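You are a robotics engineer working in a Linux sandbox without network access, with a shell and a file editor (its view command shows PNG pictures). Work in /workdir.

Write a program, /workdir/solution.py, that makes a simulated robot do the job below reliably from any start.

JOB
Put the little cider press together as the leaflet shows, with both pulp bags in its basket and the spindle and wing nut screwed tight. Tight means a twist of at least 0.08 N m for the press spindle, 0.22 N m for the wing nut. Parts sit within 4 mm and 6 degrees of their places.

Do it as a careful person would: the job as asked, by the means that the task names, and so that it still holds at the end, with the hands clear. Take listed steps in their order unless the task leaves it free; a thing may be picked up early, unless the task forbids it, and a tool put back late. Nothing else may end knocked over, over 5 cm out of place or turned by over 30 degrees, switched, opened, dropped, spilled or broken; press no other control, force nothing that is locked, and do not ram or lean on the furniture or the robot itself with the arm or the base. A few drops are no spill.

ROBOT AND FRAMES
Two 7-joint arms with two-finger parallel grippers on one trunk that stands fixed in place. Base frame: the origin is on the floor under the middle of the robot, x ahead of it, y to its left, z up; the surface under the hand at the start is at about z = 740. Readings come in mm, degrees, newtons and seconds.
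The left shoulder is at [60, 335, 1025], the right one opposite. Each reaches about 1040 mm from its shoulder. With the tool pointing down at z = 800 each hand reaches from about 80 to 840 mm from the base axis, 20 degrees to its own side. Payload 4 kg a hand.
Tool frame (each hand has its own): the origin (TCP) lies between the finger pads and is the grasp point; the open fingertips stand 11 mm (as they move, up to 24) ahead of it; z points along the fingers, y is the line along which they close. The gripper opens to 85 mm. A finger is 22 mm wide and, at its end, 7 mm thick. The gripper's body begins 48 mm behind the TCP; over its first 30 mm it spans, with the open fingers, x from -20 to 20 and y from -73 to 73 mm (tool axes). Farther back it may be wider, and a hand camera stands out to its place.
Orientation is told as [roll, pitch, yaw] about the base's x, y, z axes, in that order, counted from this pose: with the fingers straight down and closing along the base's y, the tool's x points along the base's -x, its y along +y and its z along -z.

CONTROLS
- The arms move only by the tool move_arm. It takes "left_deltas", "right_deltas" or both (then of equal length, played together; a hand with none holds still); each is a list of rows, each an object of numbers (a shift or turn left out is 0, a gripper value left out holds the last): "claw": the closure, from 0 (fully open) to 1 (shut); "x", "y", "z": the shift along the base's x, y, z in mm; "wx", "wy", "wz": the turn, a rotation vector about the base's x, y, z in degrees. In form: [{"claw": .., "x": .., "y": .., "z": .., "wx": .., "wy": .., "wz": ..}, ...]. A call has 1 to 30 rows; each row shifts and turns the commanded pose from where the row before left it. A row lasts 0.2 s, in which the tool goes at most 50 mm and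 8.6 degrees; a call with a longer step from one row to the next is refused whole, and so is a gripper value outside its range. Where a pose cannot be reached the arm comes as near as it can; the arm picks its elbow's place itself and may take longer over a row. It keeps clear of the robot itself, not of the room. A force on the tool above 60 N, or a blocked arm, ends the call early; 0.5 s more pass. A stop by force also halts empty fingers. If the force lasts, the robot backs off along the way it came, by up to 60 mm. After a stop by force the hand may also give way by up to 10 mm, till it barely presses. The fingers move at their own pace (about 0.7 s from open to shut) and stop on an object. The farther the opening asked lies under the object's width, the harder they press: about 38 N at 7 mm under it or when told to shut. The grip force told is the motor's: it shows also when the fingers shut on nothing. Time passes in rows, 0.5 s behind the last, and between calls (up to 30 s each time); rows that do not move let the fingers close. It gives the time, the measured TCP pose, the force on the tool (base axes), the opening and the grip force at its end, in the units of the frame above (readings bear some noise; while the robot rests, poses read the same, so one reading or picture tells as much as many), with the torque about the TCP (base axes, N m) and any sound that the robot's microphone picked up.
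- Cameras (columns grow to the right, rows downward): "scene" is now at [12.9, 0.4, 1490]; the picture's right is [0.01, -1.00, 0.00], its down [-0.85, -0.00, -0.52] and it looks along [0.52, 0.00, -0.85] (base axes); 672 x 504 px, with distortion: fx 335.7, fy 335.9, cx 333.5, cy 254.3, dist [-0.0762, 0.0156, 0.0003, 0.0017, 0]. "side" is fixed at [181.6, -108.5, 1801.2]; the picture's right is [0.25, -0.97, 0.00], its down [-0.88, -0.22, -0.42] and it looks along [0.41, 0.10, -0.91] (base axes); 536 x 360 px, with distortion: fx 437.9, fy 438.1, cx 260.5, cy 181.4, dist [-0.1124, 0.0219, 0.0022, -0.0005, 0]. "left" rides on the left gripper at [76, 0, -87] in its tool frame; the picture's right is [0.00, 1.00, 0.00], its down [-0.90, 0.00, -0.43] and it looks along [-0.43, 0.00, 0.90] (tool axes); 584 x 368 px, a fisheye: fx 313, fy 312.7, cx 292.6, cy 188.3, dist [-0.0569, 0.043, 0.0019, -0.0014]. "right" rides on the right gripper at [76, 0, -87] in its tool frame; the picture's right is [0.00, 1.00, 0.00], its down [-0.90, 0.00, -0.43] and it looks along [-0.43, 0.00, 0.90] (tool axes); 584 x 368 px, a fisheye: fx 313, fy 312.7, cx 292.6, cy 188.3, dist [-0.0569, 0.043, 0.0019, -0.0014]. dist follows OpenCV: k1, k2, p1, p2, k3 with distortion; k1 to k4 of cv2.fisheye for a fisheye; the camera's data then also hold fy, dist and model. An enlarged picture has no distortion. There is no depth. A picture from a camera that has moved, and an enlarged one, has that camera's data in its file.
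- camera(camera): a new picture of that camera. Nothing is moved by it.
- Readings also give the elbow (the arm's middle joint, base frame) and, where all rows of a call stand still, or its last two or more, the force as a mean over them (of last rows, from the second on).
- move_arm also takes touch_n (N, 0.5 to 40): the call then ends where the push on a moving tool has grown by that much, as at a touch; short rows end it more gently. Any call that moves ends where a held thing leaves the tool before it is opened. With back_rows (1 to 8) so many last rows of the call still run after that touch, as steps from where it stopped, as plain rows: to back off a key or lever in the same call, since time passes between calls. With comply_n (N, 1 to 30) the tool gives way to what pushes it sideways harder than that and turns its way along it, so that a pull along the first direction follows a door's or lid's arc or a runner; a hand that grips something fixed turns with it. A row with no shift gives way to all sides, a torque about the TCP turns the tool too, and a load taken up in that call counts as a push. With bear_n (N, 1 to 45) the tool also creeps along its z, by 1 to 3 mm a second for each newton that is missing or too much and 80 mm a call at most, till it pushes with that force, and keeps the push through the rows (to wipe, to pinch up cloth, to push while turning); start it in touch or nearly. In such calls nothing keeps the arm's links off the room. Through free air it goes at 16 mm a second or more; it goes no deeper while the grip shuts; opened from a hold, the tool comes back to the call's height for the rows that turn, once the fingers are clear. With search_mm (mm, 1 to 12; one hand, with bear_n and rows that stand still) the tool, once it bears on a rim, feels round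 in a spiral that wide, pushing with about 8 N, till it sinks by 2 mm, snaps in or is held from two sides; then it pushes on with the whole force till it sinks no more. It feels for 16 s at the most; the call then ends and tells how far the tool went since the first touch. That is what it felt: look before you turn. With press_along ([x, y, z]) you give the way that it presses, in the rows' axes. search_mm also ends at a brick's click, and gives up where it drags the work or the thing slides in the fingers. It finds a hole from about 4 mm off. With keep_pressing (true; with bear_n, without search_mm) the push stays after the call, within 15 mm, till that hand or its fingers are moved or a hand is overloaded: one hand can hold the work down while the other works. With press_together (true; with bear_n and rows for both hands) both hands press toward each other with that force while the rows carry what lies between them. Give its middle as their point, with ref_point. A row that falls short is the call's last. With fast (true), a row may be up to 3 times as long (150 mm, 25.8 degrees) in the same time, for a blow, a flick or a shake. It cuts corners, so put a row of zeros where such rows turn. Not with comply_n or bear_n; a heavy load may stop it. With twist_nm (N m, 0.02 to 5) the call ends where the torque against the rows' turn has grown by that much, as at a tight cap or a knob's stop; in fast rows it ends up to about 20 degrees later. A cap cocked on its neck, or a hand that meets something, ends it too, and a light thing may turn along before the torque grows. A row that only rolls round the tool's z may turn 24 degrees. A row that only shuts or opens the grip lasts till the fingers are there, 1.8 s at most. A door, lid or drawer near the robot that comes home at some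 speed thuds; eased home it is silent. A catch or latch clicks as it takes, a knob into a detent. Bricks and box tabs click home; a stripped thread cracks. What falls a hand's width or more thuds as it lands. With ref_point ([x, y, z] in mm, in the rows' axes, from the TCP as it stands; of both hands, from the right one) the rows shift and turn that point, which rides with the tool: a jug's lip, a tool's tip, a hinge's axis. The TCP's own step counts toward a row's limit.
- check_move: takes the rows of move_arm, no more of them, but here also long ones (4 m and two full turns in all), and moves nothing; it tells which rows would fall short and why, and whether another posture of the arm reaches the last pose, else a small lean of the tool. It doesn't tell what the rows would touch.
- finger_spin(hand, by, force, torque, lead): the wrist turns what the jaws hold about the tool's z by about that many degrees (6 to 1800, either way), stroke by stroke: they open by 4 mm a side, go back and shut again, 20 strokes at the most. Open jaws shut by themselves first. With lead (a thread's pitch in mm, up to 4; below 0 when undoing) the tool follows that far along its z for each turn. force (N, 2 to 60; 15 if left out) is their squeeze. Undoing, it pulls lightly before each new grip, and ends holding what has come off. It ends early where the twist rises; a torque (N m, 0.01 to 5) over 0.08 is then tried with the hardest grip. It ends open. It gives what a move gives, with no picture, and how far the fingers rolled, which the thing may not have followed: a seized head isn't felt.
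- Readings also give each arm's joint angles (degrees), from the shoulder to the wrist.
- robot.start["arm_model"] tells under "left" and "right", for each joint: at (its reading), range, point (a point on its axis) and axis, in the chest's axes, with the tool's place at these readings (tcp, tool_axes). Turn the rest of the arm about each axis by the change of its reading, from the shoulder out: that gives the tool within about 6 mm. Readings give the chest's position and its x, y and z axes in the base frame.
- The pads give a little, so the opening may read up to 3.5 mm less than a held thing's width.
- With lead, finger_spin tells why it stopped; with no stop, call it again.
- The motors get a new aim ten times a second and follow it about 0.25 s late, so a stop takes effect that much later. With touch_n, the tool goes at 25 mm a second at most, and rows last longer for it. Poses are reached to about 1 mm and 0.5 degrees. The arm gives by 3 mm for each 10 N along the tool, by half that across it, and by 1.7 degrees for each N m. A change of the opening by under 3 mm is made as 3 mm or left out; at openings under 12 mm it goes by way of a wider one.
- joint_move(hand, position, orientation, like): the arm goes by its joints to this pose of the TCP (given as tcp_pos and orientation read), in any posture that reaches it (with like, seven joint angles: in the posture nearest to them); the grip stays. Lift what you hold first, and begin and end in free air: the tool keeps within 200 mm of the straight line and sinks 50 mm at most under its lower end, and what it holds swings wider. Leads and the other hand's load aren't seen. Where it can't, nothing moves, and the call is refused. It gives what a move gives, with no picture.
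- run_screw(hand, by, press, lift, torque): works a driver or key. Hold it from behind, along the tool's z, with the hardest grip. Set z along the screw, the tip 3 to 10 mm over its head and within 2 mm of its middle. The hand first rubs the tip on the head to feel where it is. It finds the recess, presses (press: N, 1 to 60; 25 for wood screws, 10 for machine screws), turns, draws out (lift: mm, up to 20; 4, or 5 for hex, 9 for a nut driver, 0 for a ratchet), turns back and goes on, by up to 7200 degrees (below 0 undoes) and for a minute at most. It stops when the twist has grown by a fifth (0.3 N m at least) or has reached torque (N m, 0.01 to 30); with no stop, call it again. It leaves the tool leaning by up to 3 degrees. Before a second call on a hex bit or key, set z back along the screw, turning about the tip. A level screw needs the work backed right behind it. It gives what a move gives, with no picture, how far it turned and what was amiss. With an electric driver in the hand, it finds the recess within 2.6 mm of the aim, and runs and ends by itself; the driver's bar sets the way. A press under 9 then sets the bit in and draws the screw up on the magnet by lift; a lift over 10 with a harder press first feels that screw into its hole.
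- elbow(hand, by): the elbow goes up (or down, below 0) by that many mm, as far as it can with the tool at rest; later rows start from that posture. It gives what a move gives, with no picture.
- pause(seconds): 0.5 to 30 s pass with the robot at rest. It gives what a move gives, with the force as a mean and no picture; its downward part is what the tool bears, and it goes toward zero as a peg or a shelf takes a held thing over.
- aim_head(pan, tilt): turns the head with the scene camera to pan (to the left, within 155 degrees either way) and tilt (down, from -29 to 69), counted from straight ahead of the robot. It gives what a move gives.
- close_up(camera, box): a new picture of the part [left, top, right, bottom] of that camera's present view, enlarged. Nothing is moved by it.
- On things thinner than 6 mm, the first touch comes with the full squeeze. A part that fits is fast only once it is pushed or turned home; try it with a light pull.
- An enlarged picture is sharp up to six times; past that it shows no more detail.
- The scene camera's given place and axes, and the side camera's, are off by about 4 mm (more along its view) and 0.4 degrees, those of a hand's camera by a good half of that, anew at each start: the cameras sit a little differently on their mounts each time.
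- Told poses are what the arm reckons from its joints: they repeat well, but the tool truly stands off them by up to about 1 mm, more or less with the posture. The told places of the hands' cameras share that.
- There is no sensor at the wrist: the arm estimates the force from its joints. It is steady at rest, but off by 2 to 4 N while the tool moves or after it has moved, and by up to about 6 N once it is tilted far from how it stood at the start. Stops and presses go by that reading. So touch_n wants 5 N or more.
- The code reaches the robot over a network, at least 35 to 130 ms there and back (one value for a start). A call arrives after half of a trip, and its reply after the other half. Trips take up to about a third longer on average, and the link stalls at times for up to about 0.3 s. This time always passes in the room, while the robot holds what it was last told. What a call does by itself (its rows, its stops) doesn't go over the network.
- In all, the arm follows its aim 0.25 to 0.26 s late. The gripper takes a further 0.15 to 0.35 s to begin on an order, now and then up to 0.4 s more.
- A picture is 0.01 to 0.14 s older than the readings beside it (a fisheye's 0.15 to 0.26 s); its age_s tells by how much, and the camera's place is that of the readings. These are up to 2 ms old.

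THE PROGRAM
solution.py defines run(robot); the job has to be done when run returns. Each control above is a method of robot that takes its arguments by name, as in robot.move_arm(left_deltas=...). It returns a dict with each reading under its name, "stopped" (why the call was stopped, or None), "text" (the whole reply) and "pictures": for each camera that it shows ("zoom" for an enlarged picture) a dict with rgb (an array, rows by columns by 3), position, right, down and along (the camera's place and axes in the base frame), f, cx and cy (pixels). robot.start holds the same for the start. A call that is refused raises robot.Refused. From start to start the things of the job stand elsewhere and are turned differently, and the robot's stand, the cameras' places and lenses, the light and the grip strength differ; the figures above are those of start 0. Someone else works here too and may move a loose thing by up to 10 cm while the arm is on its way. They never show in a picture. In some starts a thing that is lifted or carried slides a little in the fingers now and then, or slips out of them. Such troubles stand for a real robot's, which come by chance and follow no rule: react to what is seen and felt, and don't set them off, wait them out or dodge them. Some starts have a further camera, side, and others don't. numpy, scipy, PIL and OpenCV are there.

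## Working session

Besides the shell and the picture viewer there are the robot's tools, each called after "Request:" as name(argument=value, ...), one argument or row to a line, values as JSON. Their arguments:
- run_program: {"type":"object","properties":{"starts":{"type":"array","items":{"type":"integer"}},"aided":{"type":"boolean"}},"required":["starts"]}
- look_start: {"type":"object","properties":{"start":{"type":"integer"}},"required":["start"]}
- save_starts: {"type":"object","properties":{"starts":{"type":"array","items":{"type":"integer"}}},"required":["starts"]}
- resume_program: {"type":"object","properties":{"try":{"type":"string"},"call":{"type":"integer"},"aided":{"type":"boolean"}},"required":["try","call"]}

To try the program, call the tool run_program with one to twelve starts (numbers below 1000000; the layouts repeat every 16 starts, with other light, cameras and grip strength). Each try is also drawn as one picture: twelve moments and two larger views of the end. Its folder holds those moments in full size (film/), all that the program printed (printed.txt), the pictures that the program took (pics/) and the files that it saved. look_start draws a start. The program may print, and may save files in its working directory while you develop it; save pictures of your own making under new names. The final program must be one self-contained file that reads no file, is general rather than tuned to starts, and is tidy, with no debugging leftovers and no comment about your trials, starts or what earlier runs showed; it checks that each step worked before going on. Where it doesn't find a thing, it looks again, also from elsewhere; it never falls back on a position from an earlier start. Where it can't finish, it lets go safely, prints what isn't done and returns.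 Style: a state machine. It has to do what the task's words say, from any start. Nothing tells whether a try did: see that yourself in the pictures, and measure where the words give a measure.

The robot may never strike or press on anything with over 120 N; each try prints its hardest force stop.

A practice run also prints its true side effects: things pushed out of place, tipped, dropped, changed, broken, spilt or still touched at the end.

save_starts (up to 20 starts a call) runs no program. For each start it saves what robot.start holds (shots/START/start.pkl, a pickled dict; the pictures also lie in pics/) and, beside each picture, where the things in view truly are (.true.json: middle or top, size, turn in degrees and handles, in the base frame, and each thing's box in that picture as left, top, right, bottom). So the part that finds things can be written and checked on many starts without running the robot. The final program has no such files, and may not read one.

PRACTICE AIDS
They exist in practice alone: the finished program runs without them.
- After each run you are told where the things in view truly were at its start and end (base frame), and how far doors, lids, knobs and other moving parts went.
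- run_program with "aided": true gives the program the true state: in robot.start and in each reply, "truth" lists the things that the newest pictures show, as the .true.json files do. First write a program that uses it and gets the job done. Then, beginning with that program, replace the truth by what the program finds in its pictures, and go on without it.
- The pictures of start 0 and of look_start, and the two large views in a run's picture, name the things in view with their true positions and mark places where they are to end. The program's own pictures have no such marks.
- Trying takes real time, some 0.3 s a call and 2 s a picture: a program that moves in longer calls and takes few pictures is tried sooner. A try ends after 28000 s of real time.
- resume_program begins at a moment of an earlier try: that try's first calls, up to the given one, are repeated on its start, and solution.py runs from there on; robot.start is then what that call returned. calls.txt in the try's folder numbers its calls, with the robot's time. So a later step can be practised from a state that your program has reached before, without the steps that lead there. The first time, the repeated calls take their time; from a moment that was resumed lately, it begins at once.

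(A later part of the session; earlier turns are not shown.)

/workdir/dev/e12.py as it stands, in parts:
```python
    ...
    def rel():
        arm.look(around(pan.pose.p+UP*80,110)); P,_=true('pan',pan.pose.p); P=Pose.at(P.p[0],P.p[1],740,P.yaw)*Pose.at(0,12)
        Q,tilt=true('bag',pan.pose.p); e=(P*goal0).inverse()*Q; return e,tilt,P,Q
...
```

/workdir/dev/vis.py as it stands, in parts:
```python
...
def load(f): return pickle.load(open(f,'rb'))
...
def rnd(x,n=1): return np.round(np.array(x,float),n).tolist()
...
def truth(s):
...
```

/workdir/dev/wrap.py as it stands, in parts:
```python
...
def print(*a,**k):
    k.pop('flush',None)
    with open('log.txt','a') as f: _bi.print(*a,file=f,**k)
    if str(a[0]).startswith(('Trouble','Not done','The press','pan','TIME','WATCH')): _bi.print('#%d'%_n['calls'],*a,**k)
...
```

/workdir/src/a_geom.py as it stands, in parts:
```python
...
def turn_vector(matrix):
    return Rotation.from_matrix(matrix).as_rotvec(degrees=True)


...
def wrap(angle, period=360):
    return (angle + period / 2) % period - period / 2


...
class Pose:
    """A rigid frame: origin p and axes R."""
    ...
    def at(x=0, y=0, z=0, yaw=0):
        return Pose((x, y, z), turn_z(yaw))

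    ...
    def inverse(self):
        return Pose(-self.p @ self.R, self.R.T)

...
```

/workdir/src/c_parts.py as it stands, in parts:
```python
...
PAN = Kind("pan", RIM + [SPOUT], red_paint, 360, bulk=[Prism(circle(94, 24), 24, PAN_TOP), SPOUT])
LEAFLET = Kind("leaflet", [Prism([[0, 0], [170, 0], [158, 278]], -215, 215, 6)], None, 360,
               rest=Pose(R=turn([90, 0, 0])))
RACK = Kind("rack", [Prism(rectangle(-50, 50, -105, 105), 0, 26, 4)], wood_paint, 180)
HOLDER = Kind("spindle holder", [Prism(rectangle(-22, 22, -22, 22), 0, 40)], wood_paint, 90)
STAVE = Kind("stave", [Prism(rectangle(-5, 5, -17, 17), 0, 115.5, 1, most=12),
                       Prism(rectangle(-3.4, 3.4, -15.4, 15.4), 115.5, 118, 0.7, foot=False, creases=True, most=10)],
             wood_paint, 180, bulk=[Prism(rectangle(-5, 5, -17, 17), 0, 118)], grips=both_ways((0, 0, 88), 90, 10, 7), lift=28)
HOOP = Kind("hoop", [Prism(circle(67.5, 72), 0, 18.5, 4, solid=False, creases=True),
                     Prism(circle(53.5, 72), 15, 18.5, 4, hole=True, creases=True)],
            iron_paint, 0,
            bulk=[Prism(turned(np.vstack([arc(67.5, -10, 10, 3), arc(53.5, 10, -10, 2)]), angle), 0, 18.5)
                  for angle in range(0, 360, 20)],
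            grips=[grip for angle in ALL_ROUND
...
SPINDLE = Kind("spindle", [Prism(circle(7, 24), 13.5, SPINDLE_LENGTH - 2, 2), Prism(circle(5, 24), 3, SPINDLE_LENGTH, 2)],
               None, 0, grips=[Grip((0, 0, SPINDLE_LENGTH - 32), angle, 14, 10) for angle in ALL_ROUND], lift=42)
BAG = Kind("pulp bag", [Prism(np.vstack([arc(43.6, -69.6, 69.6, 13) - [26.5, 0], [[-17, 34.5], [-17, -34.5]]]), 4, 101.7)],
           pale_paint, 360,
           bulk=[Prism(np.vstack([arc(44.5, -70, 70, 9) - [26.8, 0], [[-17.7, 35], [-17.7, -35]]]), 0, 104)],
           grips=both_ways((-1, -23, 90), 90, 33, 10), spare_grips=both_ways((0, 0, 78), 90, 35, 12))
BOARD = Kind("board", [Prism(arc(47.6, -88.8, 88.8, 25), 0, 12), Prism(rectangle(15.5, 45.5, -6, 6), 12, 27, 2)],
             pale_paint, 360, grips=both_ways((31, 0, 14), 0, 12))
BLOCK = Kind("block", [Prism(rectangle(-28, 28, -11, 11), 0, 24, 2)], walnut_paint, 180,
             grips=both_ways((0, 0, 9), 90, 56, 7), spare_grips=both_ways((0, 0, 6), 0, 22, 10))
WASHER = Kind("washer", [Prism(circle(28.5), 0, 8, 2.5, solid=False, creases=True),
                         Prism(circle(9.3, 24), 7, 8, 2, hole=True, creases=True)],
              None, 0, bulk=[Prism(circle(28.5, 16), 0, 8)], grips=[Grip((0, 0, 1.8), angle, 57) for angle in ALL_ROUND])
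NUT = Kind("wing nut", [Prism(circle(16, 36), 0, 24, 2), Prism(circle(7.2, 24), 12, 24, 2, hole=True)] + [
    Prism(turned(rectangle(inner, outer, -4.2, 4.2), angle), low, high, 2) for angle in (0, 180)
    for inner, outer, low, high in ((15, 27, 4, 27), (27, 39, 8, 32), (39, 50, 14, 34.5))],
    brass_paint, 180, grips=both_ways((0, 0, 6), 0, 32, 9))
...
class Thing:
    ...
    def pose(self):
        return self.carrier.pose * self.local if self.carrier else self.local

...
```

```bash
cd /workdir; cat >> dev/vis.py <<'E'
KINDS={k.name:k for k in (PAN,LEAFLET,RACK,HOLDER,STAVE,HOOP,SPINDLE,BAG,BOARD,BLOCK,WASHER,NUT)}
def state(f):
    name,tree=pickle.load(open(f,'rb')); memo={}
    def dec(t):
        if t is None: return None
        k=t[0]
        if k=='ref': return memo[t[1]]
        if k=='K': return KINDS[t[1]]
        if k=='L': return None
        if k=='list': return [dec(x) for x in t[1]]
        if k=='tuple': return tuple(dec(x) for x in t[1])
        if k=='raw': return t[1]
        c=globals()[t[2]]; o=memo[t[1]]=c.__new__(c)
        for a,v in t[3].items(): o.__dict__[a]=dec(v)
        return o
    return dec(tree)
def states(run,name='*'): return sorted(glob.glob(f'/workdir/runs/{run}/st*_{name}.pk'))
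E
cat > /tmp/q8.py <<'E'
exec(open('/workdir/dev/vis.py').read())
import re
END={50:(656,85,82),55:(641,74,2)}
for s in (48,49,50,51,54,55,58,59,62,63):
    run=f'029_start{s}'; L=open(f'/workdir/runs/{run}/log.txt').read()
    P=[p for n,p in truth(s) if n=='pan'][0]
    if s in END: P=Pose.at(END[s][0],END[s][1],740,END[s][2])*Pose.at(0,12)
    seq=[]
    for f in states(run,'CHECK'):
        J=state(f); n=int(f.split('/st')[-1][:4]); e=J.bench.pan.pose.p-P.p
        seq.append('%s%.1f,%.1f'%(J.plan.part.kind.name[0] if J.plan.part.kind is not STAVE else '',e[0],e[1]))
        if J.plan.part.kind is BAG and J.nudges==0:
            ld=[m for m in re.finditer(r'#(\d+) load .*TRUE-est (\[.*?\]) yaw (\S+)',L) if int(m[1])<n][-1]
            se=[m for m in re.finditer(r'#(\d+) seated .*TRUE-est (\[.*?\]) yaw (\S+)',L) if int(m[1])>n][0]
            seatT=P*J.plan.goal; seatE=J.bench.pan.pose*J.plan.goal
            pre=seatT.inverse()(J.plan.part.middle+np.array(eval(ld[2])))-BAG.middle
            post=seatT.inverse()(seatE(BAG.middle+np.array(eval(se[2]))))-BAG.middle
            dy=wrap(seatE.yaw-seatT.yaw); rel=seatE.inverse()*J.plan.part.pose
            print(s,'pre',rnd(pre),'yaw %.1f'%(float(ld[3])+wrap(J.plan.part.pose.yaw-seatT.yaw)),'tilt',rnd(turn_vector(rel.R)[:2]),'post',rnd(post[:2]),'yaw %.0f'%(float(se[3])+dy))
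    print('     pan err',' '.join(seq))
E
python3 /tmp/q8.py
```

```text
48 pre [0.8, -2.6, 30.3] yaw -1.4 tilt [-0.1, 0.3] post [-2.2, -5.7] yaw -7
48 pre [-1.0, -1.9, 31.3] yaw 0.4 tilt [-0.0, -0.3] post [-0.5, -2.6] yaw -3
     pan err 1.0,-0.2 0.6,0.1 0.9,0.5 1.8,-0.6 1.7,-0.1 1.0,-0.5 1.0,-0.9 1.2,-1.0 h1.7,-0.2 s2.5,-0.9 p0.9,0.8 p0.9,0.8 p0.9,0.8 p0.9,0.8 p0.9,0.8 p1.9,-0.5 p1.9,-0.5 b2.6,0.1 b1.5,-0.6 b2.0,-0.6 b1.9,-0.9 w2.4,-0.6 w2.7,0.0
49 pre [-1.5, -0.5, 31.3] yaw 2.5 tilt [-0.1, -0.1] post [-0.3, -2.0] yaw -7
49 pre [0.6, 0.8, 33.0] yaw 2.8 tilt [-0.1, -0.3] post [-0.3, -6.1] yaw -9
     pan err 0.5,1.8 -0.3,1.5 0.1,1.7 0.4,1.6 0.2,1.1 0.4,1.2 0.2,1.4 2.2,4.3 h0.7,2.1 s1.0,3.3 p1.1,2.9 p1.1,2.9 p1.1,2.9 p1.1,2.9 p1.1,2.9 p0.9,2.0 p0.9,2.0 p0.9,2.0 p0.9,2.0 p0.9,2.0 b0.2,1.7 b0.7,1.6 b1.4,3.2 b1.7,3.5 w1.6,3.4 w1.2,4.2
50 pre [-1.0, -2.0, 32.4] yaw -0.3 tilt [0.0, -0.3] post [-1.4, -4.6] yaw -7
     pan err -1.7,0.6 -1.6,0.6 -1.5,0.6 -0.7,-0.1 -0.6,0.0 -1.7,-0.5 -1.4,0.5 0.0,1.6 h-0.6,0.3 s0.0,-0.4 p0.2,0.1 p0.2,0.1 p0.2,0.1 p0.2,0.1 p0.2,0.1
51 pre [0.5, 0.2, 35.1] yaw 2.1 tilt [0.2, -0.2] post [-2.6, 2.0] yaw 3
51 pre [0.6, -0.6, 31.9] yaw 1.5 tilt [0.0, -0.1] post [1.0, -4.5] yaw -12
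     pan err 1.9,1.5 1.1,1.5 1.0,1.2 1.2,0.4 1.7,0.1 0.4,0.5 1.6,0.8 3.1,2.0 h1.8,-0.1 s2.3,-1.2 p1.2,-1.2 p0.8,-1.0 p0.8,-1.0 p0.8,-1.0 p0.8,-1.0 p0.8,-1.0 b1.1,0.8 b1.6,0.3 b0.3,0.1 b0.0,0.2 w1.3,-0.2
54 pre [-0.2, -1.0, 33.3] yaw 0.8 tilt [0.2, -0.3] post [-2.3, -4.2] yaw -5
54 pre [0.3, -1.0, 35.2] yaw 0.7 tilt [-0.1, 0.1] post [-2.3, -5.2] yaw -9
     pan err -0.0,1.1 -0.7,0.7 -0.3,1.2 0.2,0.6 0.2,0.6 -0.3,0.5 -0.6,-0.3 -0.7,-0.2 h0.1,0.5 s0.9,1.1 p0.7,0.8 p0.7,0.8 p1.0,1.2 p1.0,1.2 p1.0,1.2 p1.0,1.2 p1.0,1.2 b0.1,2.5
55 pre [0.5, -1.0, 34.8] yaw 1.3 tilt [-0.4, 0.3] post [-1.6, -1.9] yaw -7
55 pre [0.8, -2.4, 32.6] yaw 0.4 tilt [-0.3, -0.2] post [-2.5, -3.9] yaw -8
     pan err 1.4,-0.0 1.3,0.8 1.8,0.0 1.7,0.4 2.3,0.5 1.8,0.4 1.3,-0.8 1.0,-0.7 h1.6,0.4 s2.0,0.0 p1.7,-0.7 p1.7,-0.7 p1.6,-0.2 p1.6,-0.2 b2.1,-0.1 b1.9,0.5 b1.2,-0.3 b1.5,-0.6 w1.8,-0.2 w2.2,0.3
58 pre [-0.6, -1.4, 33.0] yaw 1.2 tilt [-0.1, -0.1] post [-0.6, 1.9] yaw 1
58 pre [1.0, -0.2, 33.9] yaw 0.7 tilt [0.1, 0.2] post [-1.9, -5.1] yaw -7
     pan err -0.7,0.5 -1.3,-0.1 -0.6,0.4 -0.6,-0.1 -0.5,-0.5 -0.6,0.2 -0.4,1.0 1.6,2.0 h-0.4,0.6 s0.6,1.3 p0.1,0.4 p0.4,0.1 p0.4,0.1 p0.4,0.1 p0.4,0.1 b-0.6,0.8 b-0.3,0.8 b0.3,0.9 b0.4,1.1 w0.4,0.6 w0.1,1.7
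59 pre [-0.2, -0.9, 32.1] yaw 1.8 tilt [-0.1, -0.0] post [-2.6, -4.4] yaw -5
59 pre [0.4, -1.5, 31.9] yaw 0.8 tilt [-0.1, -0.1] post [-1.9, -2.4] yaw -7
     pan err 0.4,-0.9 0.3,-0.7 0.3,-0.9 0.5,-0.3 1.1,-0.1 0.8,-1.3 1.1,-1.3 0.6,-1.3 h1.2,-0.7 s1.7,0.1 p1.1,0.9 p1.1,0.9 p1.1,0.9 p0.8,-0.8 p0.8,-0.8 b0.2,-0.3 b1.0,-1.0 b1.0,-0.5 b1.2,-0.5 w1.3,-0.8 w0.8,-0.3
62 pre [0.5, -1.0, 33.1] yaw 1.0 tilt [-0.1, -0.4] post [-0.3, 0.8] yaw -1
     pan err 0.5,-0.9 0.3,-0.5 -0.1,-0.8 0.4,0.2 1.2,-0.2 0.8,-0.2 0.4,-1.7 0.1,-1.5 h1.0,0.2 s1.5,0.5 p1.1,0.6
63 pre [0.8, -3.0, 31.2] yaw 0.2 tilt [-0.1, -0.0] post [-1.1, -3.5] yaw -2
63 pre [0.0, -0.0, 32.6] yaw 1.6 tilt [0.0, 0.1] post [-0.7, -1.5] yaw -6
     pan err 2.3,-0.7 1.9,-0.5 2.2,-0.6 2.2,-0.6 1.9,-0.8 2.4,-1.2 1.9,-0.6 2.9,0.4 h2.2,-0.3 s2.2,-0.9 p1.9,-0.9 p2.3,-0.6 p2.3,-0.6 p2.3,-0.6 p2.3,-0.6 b2.6,-0.1 b2.9,-0.7 b2.2,-0.6 b2.1,-0.4 w2.6,-0.6 w2.9,-0.5
```

```bash
cd /workdir; wc -l src/*.py; ls runs | tail -30; cat dev/mk.sh; cat /tmp/ed.py
```

```text
  240 src/a_geom.py
  215 src/b_vision.py
  190 src/c_parts.py
  243 src/d_arm.py
  208 src/e_search.py
  238 src/f_bench.py
  512 src/g_job.py
 1846 total
023_start2
023_start8
024_start2
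025_start2
026_start2
026_start33
026_start36
026_start39
026_start45
026_start8
027_start2
028_start8
029_start48
029_start49
029_start50
029_start51
029_start53
029_start54
029_start55
029_start57
029_start58
029_start59
029_start62
029_start63
030_start48
030_start49
030_start51
030_start54
030_start58
030_start63
#!/bin/bash
# usage: mk.sh [statefile] [extra python line]
cd /workdir; cat src/[a-z]_*.py dev/dbg.py dev/wrap.py > solution.py
if [ -n "$1" ]; then n=$(basename $1 | cut -c3-6 | sed 's/^0*//'); echo "RESUME=($n,'$(base64 -w0 $1)')" >> solution.py; echo "resume at call $n"; fi
[ -n "$2" ] && echo "$2" >> solution.py
python3 -m pyflakes solution.py 2>/dev/null | head; python3 -c "import solution"
import os; os.chdir('/workdir')
def sub(f,a,b,n=1):
    s=open(f).read(); assert s.count(a)>=1,(f,a); open(f,'w').write(s.replace(a,b) if n==0 else s.replace(a,b,n))
def between(f,a,b,new):
    s=open(f).read(); i=s.index(a); j=s.index(b,i) if b else len(s); open(f,'w').write(s[:i]+new+s[j:])
A,B,C,D,E,F,G=['src/'+n+'.py' for n in ('a_geom','b_vision','c_parts','d_arm','e_search','f_bench','g_job')]; W='dev/wrap.py'
```

```bash
cd /workdir; cat src/a_geom.py src/b_vision.py
```

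```text
"""Puts the little cider press together as its leaflet shows.

Lengths are in mm, angles in degrees, forces in N. Places are in the robot's base frame.
"""
import copy
import enum
import functools
import itertools
from dataclasses import dataclass, replace

import cv2
import numpy as np
from scipy.spatial.transform import Rotation

# ---------------------------------------------------------------- geometry

UP = np.array([0.0, 0.0, 1.0])


def vec(*values):
    return np.array(values, float)


def norm(v):
    return float(np.linalg.norm(v))


def unit(v):
    v = np.asarray(v, float)
    return v / np.maximum(np.linalg.norm(v, axis=-1, keepdims=True), 1e-9)


def turn(rotation_vector):
    return Rotation.from_rotvec(rotation_vector, degrees=True).as_matrix()


def turn_vector(matrix):
    return Rotation.from_matrix(matrix).as_rotvec(degrees=True)


def turn_z(angle):
    c, s = np.cos(np.radians(angle)), np.sin(np.radians(angle))
    return np.array([[c, -s, 0], [s, c, 0], [0, 0, 1]])


def heading(angle):
    return turn_z(angle)[:, 0]


def bearing(v):
    return float(np.degrees(np.arctan2(v[1], v[0])))


def wrap(angle, period=360):
    return (angle + period / 2) % period - period / 2


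def angle_between(a, b):
    return float(np.degrees(np.arccos(np.clip(unit(a) @ unit(b), -1, 1))))


def flat(v):
    return vec(v[0], v[1], 0)


def swing(a, b):
    """The shortest rotation, as a vector, that takes direction a to direction b."""
    return unit(np.cross(a, b)) * angle_between(a, b)


def ramp(x, zero_at, one_at):
    return np.clip((x - zero_at) / (one_at - zero_at), 0, 1)


class Pose:
    """A rigid frame: origin p and axes R."""

    def __init__(self, p=(0, 0, 0), R=np.eye(3)):
        self.p, self.R = np.array(p, float), np.array(R, float)

    @staticmethod
    def at(x=0, y=0, z=0, yaw=0):
        return Pose((x, y, z), turn_z(yaw))

    def __mul__(self, other):
        return Pose(self(other.p), self.R @ other.R)

    def __call__(self, points):
        return np.asarray(points, float) @ self.R.T + self.p

    def inverse(self):
        return Pose(-self.p @ self.R, self.R.T)

    def shifted(self, by):
        return Pose(self.p + by, self.R)

    def nudged(self, step):
        """Shifted by step[:3] and turned about its origin by step[3:], both in its own axes."""
        return self * Pose(step[:3], turn(step[3:]))

    def turned_about(self, point, rotation_vector):
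        rotation = turn(rotation_vector)
        return Pose(point + rotation @ (self.p - point), rotation @ self.R)

    @property
    def yaw(self):
        return bearing(turn(swing(self.R[:, 2], UP)) @ self.R[:, 0])

    @property
    def tilt(self):
        return angle_between(self.R[:, 2], UP)


def rectangle(x0, x1, y0, y1):
    return np.array([[x0, y0], [x1, y0], [x1, y1], [x0, y1]], float)


def arc(radius, start, end, count):
    a = np.radians(np.linspace(start, end, count))
    return radius * np.c_[np.cos(a), np.sin(a)]


def circle(radius, count=48):
    return arc(radius, 0, 360, count + 1)[:-1]


def turned(outline, angle):
    return outline @ turn_z(angle)[:2, :2].T


@dataclass(eq=False)
class Prism:
    """A convex outline drawn out from z0 to z1, with points a step apart on its edges, at most so many on one.

    A hole hides nothing, nor does a prism that is not solid; a mute one has no edges to look for. With creases the
    whole rim of the top counts. The contrast, if known, is the way in which the tones drop at its edges.
    """
    outline: np.ndarray
    z0: float
    z1: float
    step: float = 3.0
    most: int = 1000
    hole: bool = False
    solid: bool = True
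    mute: bool = False
    foot: bool = True
    creases: bool = False
    contrast: tuple = (0, 0, 0)

    def __post_init__(self):
        self.outline = np.array(self.outline, float)
        self.solid, self.foot = self.solid and not self.hole, self.foot and not self.hole
        self.levels = np.linspace(self.z0, self.z1, 1 + min(round((self.z1 - self.z0) / self.step), self.most))[1:-1]
        sides = np.roll(self.outline, -1, 0) - self.outline
        lengths = np.linalg.norm(sides, axis=1).clip(None, self.most * self.step)
        self.normals = unit(sides[:, ::-1] * [1, -1]) * (-1 if self.hole else 1)
        ends = np.cumsum(lengths)
        along = np.arange(self.step / 2, ends[-1], self.step)
        self.side = np.searchsorted(ends, along)
        share = 1 - (ends[self.side] - along) / lengths[self.side]
        self.rim = self.outline[self.side] + sides[self.side] * share[:, None]
        self.planes = np.vstack([np.c_[self.normals, np.zeros(len(sides)), (self.normals * self.outline).sum(1)],
                                 [0, 0, 1, self.z1], [0, 0, -1, -self.z0]])
        self.corners = np.vstack([np.c_[self.outline, np.full(len(sides), z)] for z in (self.z0, self.z1)])

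    def placed(self, pose, **changes):
        """The prism, standing upright at a pose."""
        return replace(self, outline=turned(self.outline, pose.yaw) + pose.p[:2],
                       z0=self.z0 + pose.p[2], z1=self.z1 + pose.p[2], **changes)

    def contour(self, eye):
        """Rows of point, tangent, outward direction and contrast along the outline that the eye sees."""
        faces = ((eye[:2] - self.outline) * self.normals).sum(1) > 0
        rows = []
        for z, up in [(self.z1, 1)] + [(self.z0, -1)] * self.foot:
            use = (faces[self.side] != (up * (eye[2] - z) > 0)) | (self.creases and up > 0)
            n, one = self.normals[self.side[use]], np.ones(use.sum())
            rows.append(np.c_[self.rim[use], z * one, -n[:, 1], n[:, 0], 0 * one, n, up * one])
        if self.foot:
            for i in np.flatnonzero(faces != np.roll(faces, 1)):
                rest = np.r_[UP, self.normals[i] + self.normals[i - 1], 0]
                rows += [np.r_[self.outline[i], z, rest] for z in self.levels]
        rows = np.vstack(rows)
        return np.c_[rows, np.tile(self.contrast, (len(rows), 1))]

    def hides(self, points, eye, margin=-0.4):
        depth = points @ self.planes[:, :3].T - self.planes[:, 3] - margin
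        rate = (eye - points) @ self.planes[:, :3].T
        t = -depth / np.where(np.abs(rate) < 1e-9, 1e-9, rate)
        return np.where(rate < 0, t, 0).max(1).clip(0) < np.where(rate >= 0, t, 1).min(1).clip(None, 1)

    def distance(self, points):
        """Roughly how far the points lie outside."""
        depth = points @ self.planes[:, :3].T - self.planes[:, 3]
        return np.hypot(depth[:, :-2].max(1).clip(0), depth[:, -2:].max(1).clip(0))


def skin(prisms, step):
    """Points on the surface of the prisms, about a step apart."""
    points = []
    for prism in prisms:
        rim = Prism(prism.outline, 0, 1, step).rim
        rim = np.vstack([rim, prism.outline]) if len(prism.outline) < 8 else rim
        low, high = prism.outline.min(0), prism.outline.max(0)
        cap = np.mgrid[low[0] + step:high[0]:step, low[1] + step:high[1]:step].reshape(2, -1).T
        cap = cap[prism.distance(np.c_[cap, np.full(len(cap), prism.z0)]) == 0]
        levels = np.linspace(prism.z0, prism.z1, 2 + int((prism.z1 - prism.z0) / step))
        points += [np.c_[rim, np.full(len(rim), z)] for z in levels]
        points += [np.c_[cap, np.full(len(cap), z)] for z in (prism.z0, prism.z1)]
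    return np.vstack(points)


def around(point, radius, rise=0.0):
    """Points that span a drum about a point."""
    ring = np.c_[circle(radius, 8), np.zeros(8)] + point
    return np.vstack([ring, ring + UP * rise])


def margin_round(points, margin):
    """The points, each shifted by the margin along every axis and back."""
    return (points[:, None] + margin * np.vstack([np.eye(3), -np.eye(3)])).reshape(-1, 3)


def hidden(bodies, points, eye, margin=-0.4):
    """Which points lie behind one of the bodies, each a pair of prisms and pose."""
    mask = np.zeros(len(points), bool)
    for prisms, pose in bodies:
        back = pose.inverse()
        local, local_eye = back(points), back(eye)
        for prism in prisms:
            if prism.solid:
                mask |= prism.hides(local, local_eye, margin)
    return mask


def contour(prisms, pose, eye):
    """The visible outline of a shape in its own frame: points, tangents, outward directions and contrasts."""
    local_eye = pose.inverse()(eye)
    rows = np.vstack([prism.contour(local_eye) for prism in prisms if not prism.mute])
    return np.hsplit(rows[~hidden([(prisms, Pose())], rows[:, :3], local_eye)], 4)

# ---------------------------------------------------------------- pictures

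NO_MOUNT_ERROR = np.zeros(6)


class View:
    """A picture with its camera. The frame's axes are the picture's right, down and depth.

    Screens are bodies that hide what lies behind them. Twins are the same view with the hand elsewhere; an edge
    counts only if they show it too, as they do for a thing in the fingers.
    """

    def __init__(self, picture, mount=NO_MOUNT_ERROR, screens=()):
        axes = np.array([picture["right"], picture["down"], picture["along"]], float).T
        self.told = Pose(picture["position"], Rotation.from_matrix(axes).as_matrix())
        self.frame = self.told.nudged(mount)
        self.focal = vec(picture["f"], picture.get("fy", picture["f"]))
        self.middle = vec(picture["cx"], picture["cy"])
        self.model, self.dist = picture.get("model"), picture.get("dist")
        self.rgb = np.asarray(picture["rgb"])
        self.size = vec(self.rgb.shape[1], self.rgb.shape[0])
        self.screens, self.twins = list(screens), []
        self.cache = {}

    @property
    def eye(self):
        return self.frame.p

    def project(self, points, frame=None):
        frame = frame or self.frame
        local = (np.asarray(points, float) - frame.p) @ frame.R
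        xy = local[..., :2] / np.maximum(local[..., 2:], 1e-3)
        r = np.linalg.norm(xy, axis=-1, keepdims=True) + 1e-9
        if self.model == "fisheye":
            a = np.arctan(r)
            xy = xy / r * a * (1 + sum(k * a ** (2 * i + 2) for i, k in enumerate(self.dist)))
        elif self.model:
            k1, k2, p1, p2, k3 = self.dist
            x, y, r = xy[..., :1], xy[..., 1:], r.clip(0, 1.8)
            xy = xy * (1 + k1 * r ** 2 + k2 * r ** 4 + k3 * r ** 6) + np.concatenate(
                [2 * p1 * x * y + p2 * (r * r + 2 * x * x), p1 * (r * r + 2 * y * y) + 2 * p2 * x * y], -1)
        return xy * self.focal + self.middle

    def on_level(self, pixels, z):
        """Where the rays of an enlarged picture's pixels meet the height z."""
        xy = (np.asarray(pixels, float) - self.middle) / self.focal
        rays = np.concatenate([xy, np.ones_like(xy[..., :1])], -1) @ self.frame.R.T
        return self.eye + rays * ((z - self.eye[2]) / rays[..., 2:])

    def pixels_per_mm(self, point):
        return self.focal[0] / max((point - self.eye) @ self.frame.R[:, 2], 1)

    def inside(self, pixels, margin=2):
        return ((pixels >= margin) & (pixels <= self.size - 1 - margin)).all(-1)

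    def shows(self, points):
        return self.inside(self.project(points)) & ~hidden(self.screens, points, self.eye, 1.5)

    def tones(self):
        """Lightness, warmth and redness, on a scale that shade and exposure only shift."""
        if "tones" not in self.cache:
            smooth = cv2.GaussianBlur(self.rgb.astype(np.float32), (0, 0), 1.0)
            r, g, b = np.moveaxis(np.log(smooth + 12), 2, 0)
            self.cache["tones"] = np.dstack([0.4 * r + 0.45 * g + 0.15 * b, r - b, r - g])
        return self.cache["tones"]

    def colours(self):
        """The three tones, counted from those of the grey table."""
        if "colours" not in self.cache:
            tones = self.tones()[::4, ::4].reshape(-1, 3)
            tones = tones[tones[:, 0] > np.percentile(tones[:, 0], 85) - 0.7]
            grey = tones[tones[:, 1] < np.percentile(tones[:, 1], 15) + 0.1]
            self.cache["colours"] = np.moveaxis(self.tones() - np.median(grey, 0), 2, 0)
        return self.cache["colours"]

    def clutter(self, spots, radius):
        """How sharp the edges are that the picture shows within a radius of each spot."""
        if "edges" not in self.cache:
            slopes = np.gradient(cv2.GaussianBlur(self.tones(), (0, 0), 1.5), axis=(0, 1))
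            self.cache["edges"] = cv2.dilate(np.linalg.norm(np.dstack(slopes), axis=2), np.ones((11, 11)))
        disc = np.vstack([np.c_[circle(share * radius, 20), np.zeros(20)] for share in (0.2, 0.4, 0.6, 0.8, 1)])
        return sample(self.cache["edges"], self.project(spots[:, None] + disc)).max(1)

    def reduced(self, factor):
        """The same enlarged picture with fewer pixels."""
        view = copy.copy(self)
        view.rgb = cv2.resize(self.rgb, None, fx=factor, fy=factor, interpolation=cv2.INTER_AREA)
        view.focal, view.middle = self.focal * factor, (self.middle + 0.5) * factor - 0.5
        view.size, view.cache = vec(*view.rgb.shape[1::-1]), {}
        return view

    def silhouette(self, prisms, pose, corner=(0, 0), size=None):
        """The pixels that a shape covers, in the whole picture or in a part of it."""
        mask = np.zeros(np.array(self.size if size is None else size, int)[::-1], np.uint8)
        for prism in prisms:
            pixels = (self.project(pose(prism.corners)) - corner).clip(-9000, 9000)
            cv2.fillConvexPoly(mask, cv2.convexHull(np.round(pixels * 8).astype(np.int32)), 1, shift=3)
        return mask


def sample(image, pixels):
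    """The image's values at an array of pixels whose last axis holds column and row."""
    points = pixels.reshape(-1, 2).astype(np.float32)
    padded = np.zeros((-(-max(len(points), 1) // 1024) * 1024, 2), np.float32)
    padded[:len(points)] = points
    values = cv2.remap(image, padded.reshape(-1, 1024, 2), None, cv2.INTER_LINEAR, borderMode=cv2.BORDER_REPLICATE)
    return values.reshape(len(padded), -1)[:len(points)].reshape(pixels.shape[:-1] + image.shape[2:])


def edge_normals(view, pose, points, tangents, outward):
    """The pixels of outline points and the directions out of the shape there."""
    pixels = view.project(pose(points))
    normals = unit((view.project(pose(points + tangents)) - pixels)[:, ::-1] * [1, -1])
    side = ((view.project(pose(points + 0.5 * outward)) - pixels) * normals).sum(1)
    return pixels, normals * np.where(side < 0, -1, 1)[:, None]


def edge_strength(slopes, contrasts):
    """How much the changes of tones on the way out of a shape look like its edge."""
    known = (-slopes * contrasts).sum(-1).clip(0)
    return np.where(contrasts.any(-1), known, np.linalg.norm(slopes * vec(1, 1.3, 1.3), axis=-1))


class Edges:
    """The edges that a view shows near the outline of a shape, within reach mm."""

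    def __init__(self, view, prisms, pose, reach, floor=0.012):
        outline = contour(prisms, pose, view.eye)
        use = view.shows(pose(outline[0]))
        self.count = len(use)
        points, tangents, outward, contrasts = (column[use] for column in outline)
        self.view, self.in_view = view, len(points)
        self.scale = view.pixels_per_mm(pose(points.mean(0)) if len(points) else pose.p)
        pixels, normals = edge_normals(view, pose, points, tangents, outward)
        span = max(reach * self.scale, 2.0)
        offsets = np.arange(-np.ceil(span) - 1, np.ceil(span) + 1.1, 0.5)
        lines = pixels[:, None] + normals[:, None] * offsets[:, None]
        beside = normals[:, None, ::-1] * [1, -1]
        profiles = [sum(sample(twin.tones(), lines + k * beside) for k in (-3, -1.5, 0, 1.5, 3)) / 5
                    for twin in [view, *view.twins]]
        strength = edge_strength(np.gradient(profiles, 0.5, axis=2), contrasts[:, None]).min(0)
        before, here, after = strength[:, :-2], strength[:, 1:-1], strength[:, 2:]
        peaks = (here >= before) & (here > after) & (here > floor)
        best = (peaks * np.sqrt(here) * np.exp(-0.7 * (offsets[1:-1] / span) ** 2)).argmax(1)
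        rows = np.arange(len(points))
        a, b, c, found = before[rows, best], here[rows, best], after[rows, best], peaks[rows, best]
        shift = offsets[best + 1] + 0.25 * (a - c) / np.minimum(a - 2 * b + c, -1e-9)
        self.points, self.normals = points[found], normals[found]
        self.pixels = (pixels + normals * shift[:, None])[found]
        self.weights = np.sqrt(np.minimum(b[found] / (4 * floor), 1))

    def misses(self, pose, frame=None):
        """How far the shape's outline lies beside the edges, in mm."""
        return ((self.view.project(pose(self.points), frame) - self.pixels) * self.normals).sum(1) / self.scale


def solve(misses, spreads, softness, start=None):
    """The step that makes the misses small, heeding little those far over the softness.

    A spread is how far that part of the step may well go.
    """
    spreads = np.asarray(spreads, float)
    free = np.diag(spreads)[spreads > 0]
    x = np.zeros(len(free)) if start is None else start[spreads > 0] / spreads[spreads > 0]
    for _ in range(2):
        here = misses(x @ free)
        slopes = np.array([misses(x @ free + 0.001 * way) - here for way in free]) / 0.001
        base = here - x @ slopes
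        for _ in range(12):
            weighted = slopes / (softness ** 2 + (base + x @ slopes) ** 2)
            x = np.linalg.solve(weighted @ slopes.T + np.eye(len(x)), -weighted @ base)
    return x @ free


ON_LEVEL = (20, 20, 0, 0, 0, 20)


def fit(view, prisms, pose, spreads=ON_LEVEL, reaches=(5, 3, 1.5, 0.8), pivot=None, unseen=None, swell=0.0):
    """Lays a shape's outline on the edges in a view. Gives the pose and the share of the outline that is met.

    The spreads count in the pivot's frame, which is level and lies at the shape's origin unless given; swell is the
    spread of the outline itself. What is out of sight is left out of the share, or counts as met by the part unseen.
    """
    pivot = pivot or Pose(pose.p)
    local, step = pivot.inverse() * pose, None
    for reach in reaches:
        edges = Edges(view, prisms, pose, reach)
        if len(edges.points) < 8:
            return pose, 0.0
        step = solve(lambda s: (edges.misses(pivot.nudged(s[:6]) * local) + s[6]) * edges.weights,
                     (*spreads, swell), reach / 3, step)
        pose = pivot.nudged(step[:6]) * local
    met = edges.weights @ (np.abs(edges.misses(pose) + step[6]) < max(0.7, 1.3 / edges.scale))
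    if unseen is None:
        return pose, float(met / max(edges.in_view, 0.25 * edges.count))
    return pose, float((met + unseen * (edges.count - edges.in_view)) / edges.count)


def best(fits):
    return max(fits, key=lambda result: result[1])


def mosaic(tiles):
    """One picture from enlarged pictures that a resting camera took."""
    f = min(tile["f"] for tile in tiles)
    scaled = [cv2.resize(np.asarray(t["rgb"]), None, fx=f / t["f"], fy=f / t["f"], interpolation=cv2.INTER_AREA)
              for t in tiles]
    corners = np.array([np.round(0.5 - (vec(t["cx"], t["cy"]) + 0.5) * f / t["f"]) for t in tiles], int)
    low = corners.min(0)
    width, height = (corners + [image.shape[1::-1] for image in scaled]).max(0) - low
    rgb = np.zeros((height, width, 3), np.uint8)
    for (x, y), image in zip(corners - low, scaled):
        rgb[y:y + image.shape[0], x:x + image.shape[1]] = image
    return dict(tiles[0], rgb=rgb, f=f, fy=f, cx=-low[0], cy=-low[1])
```

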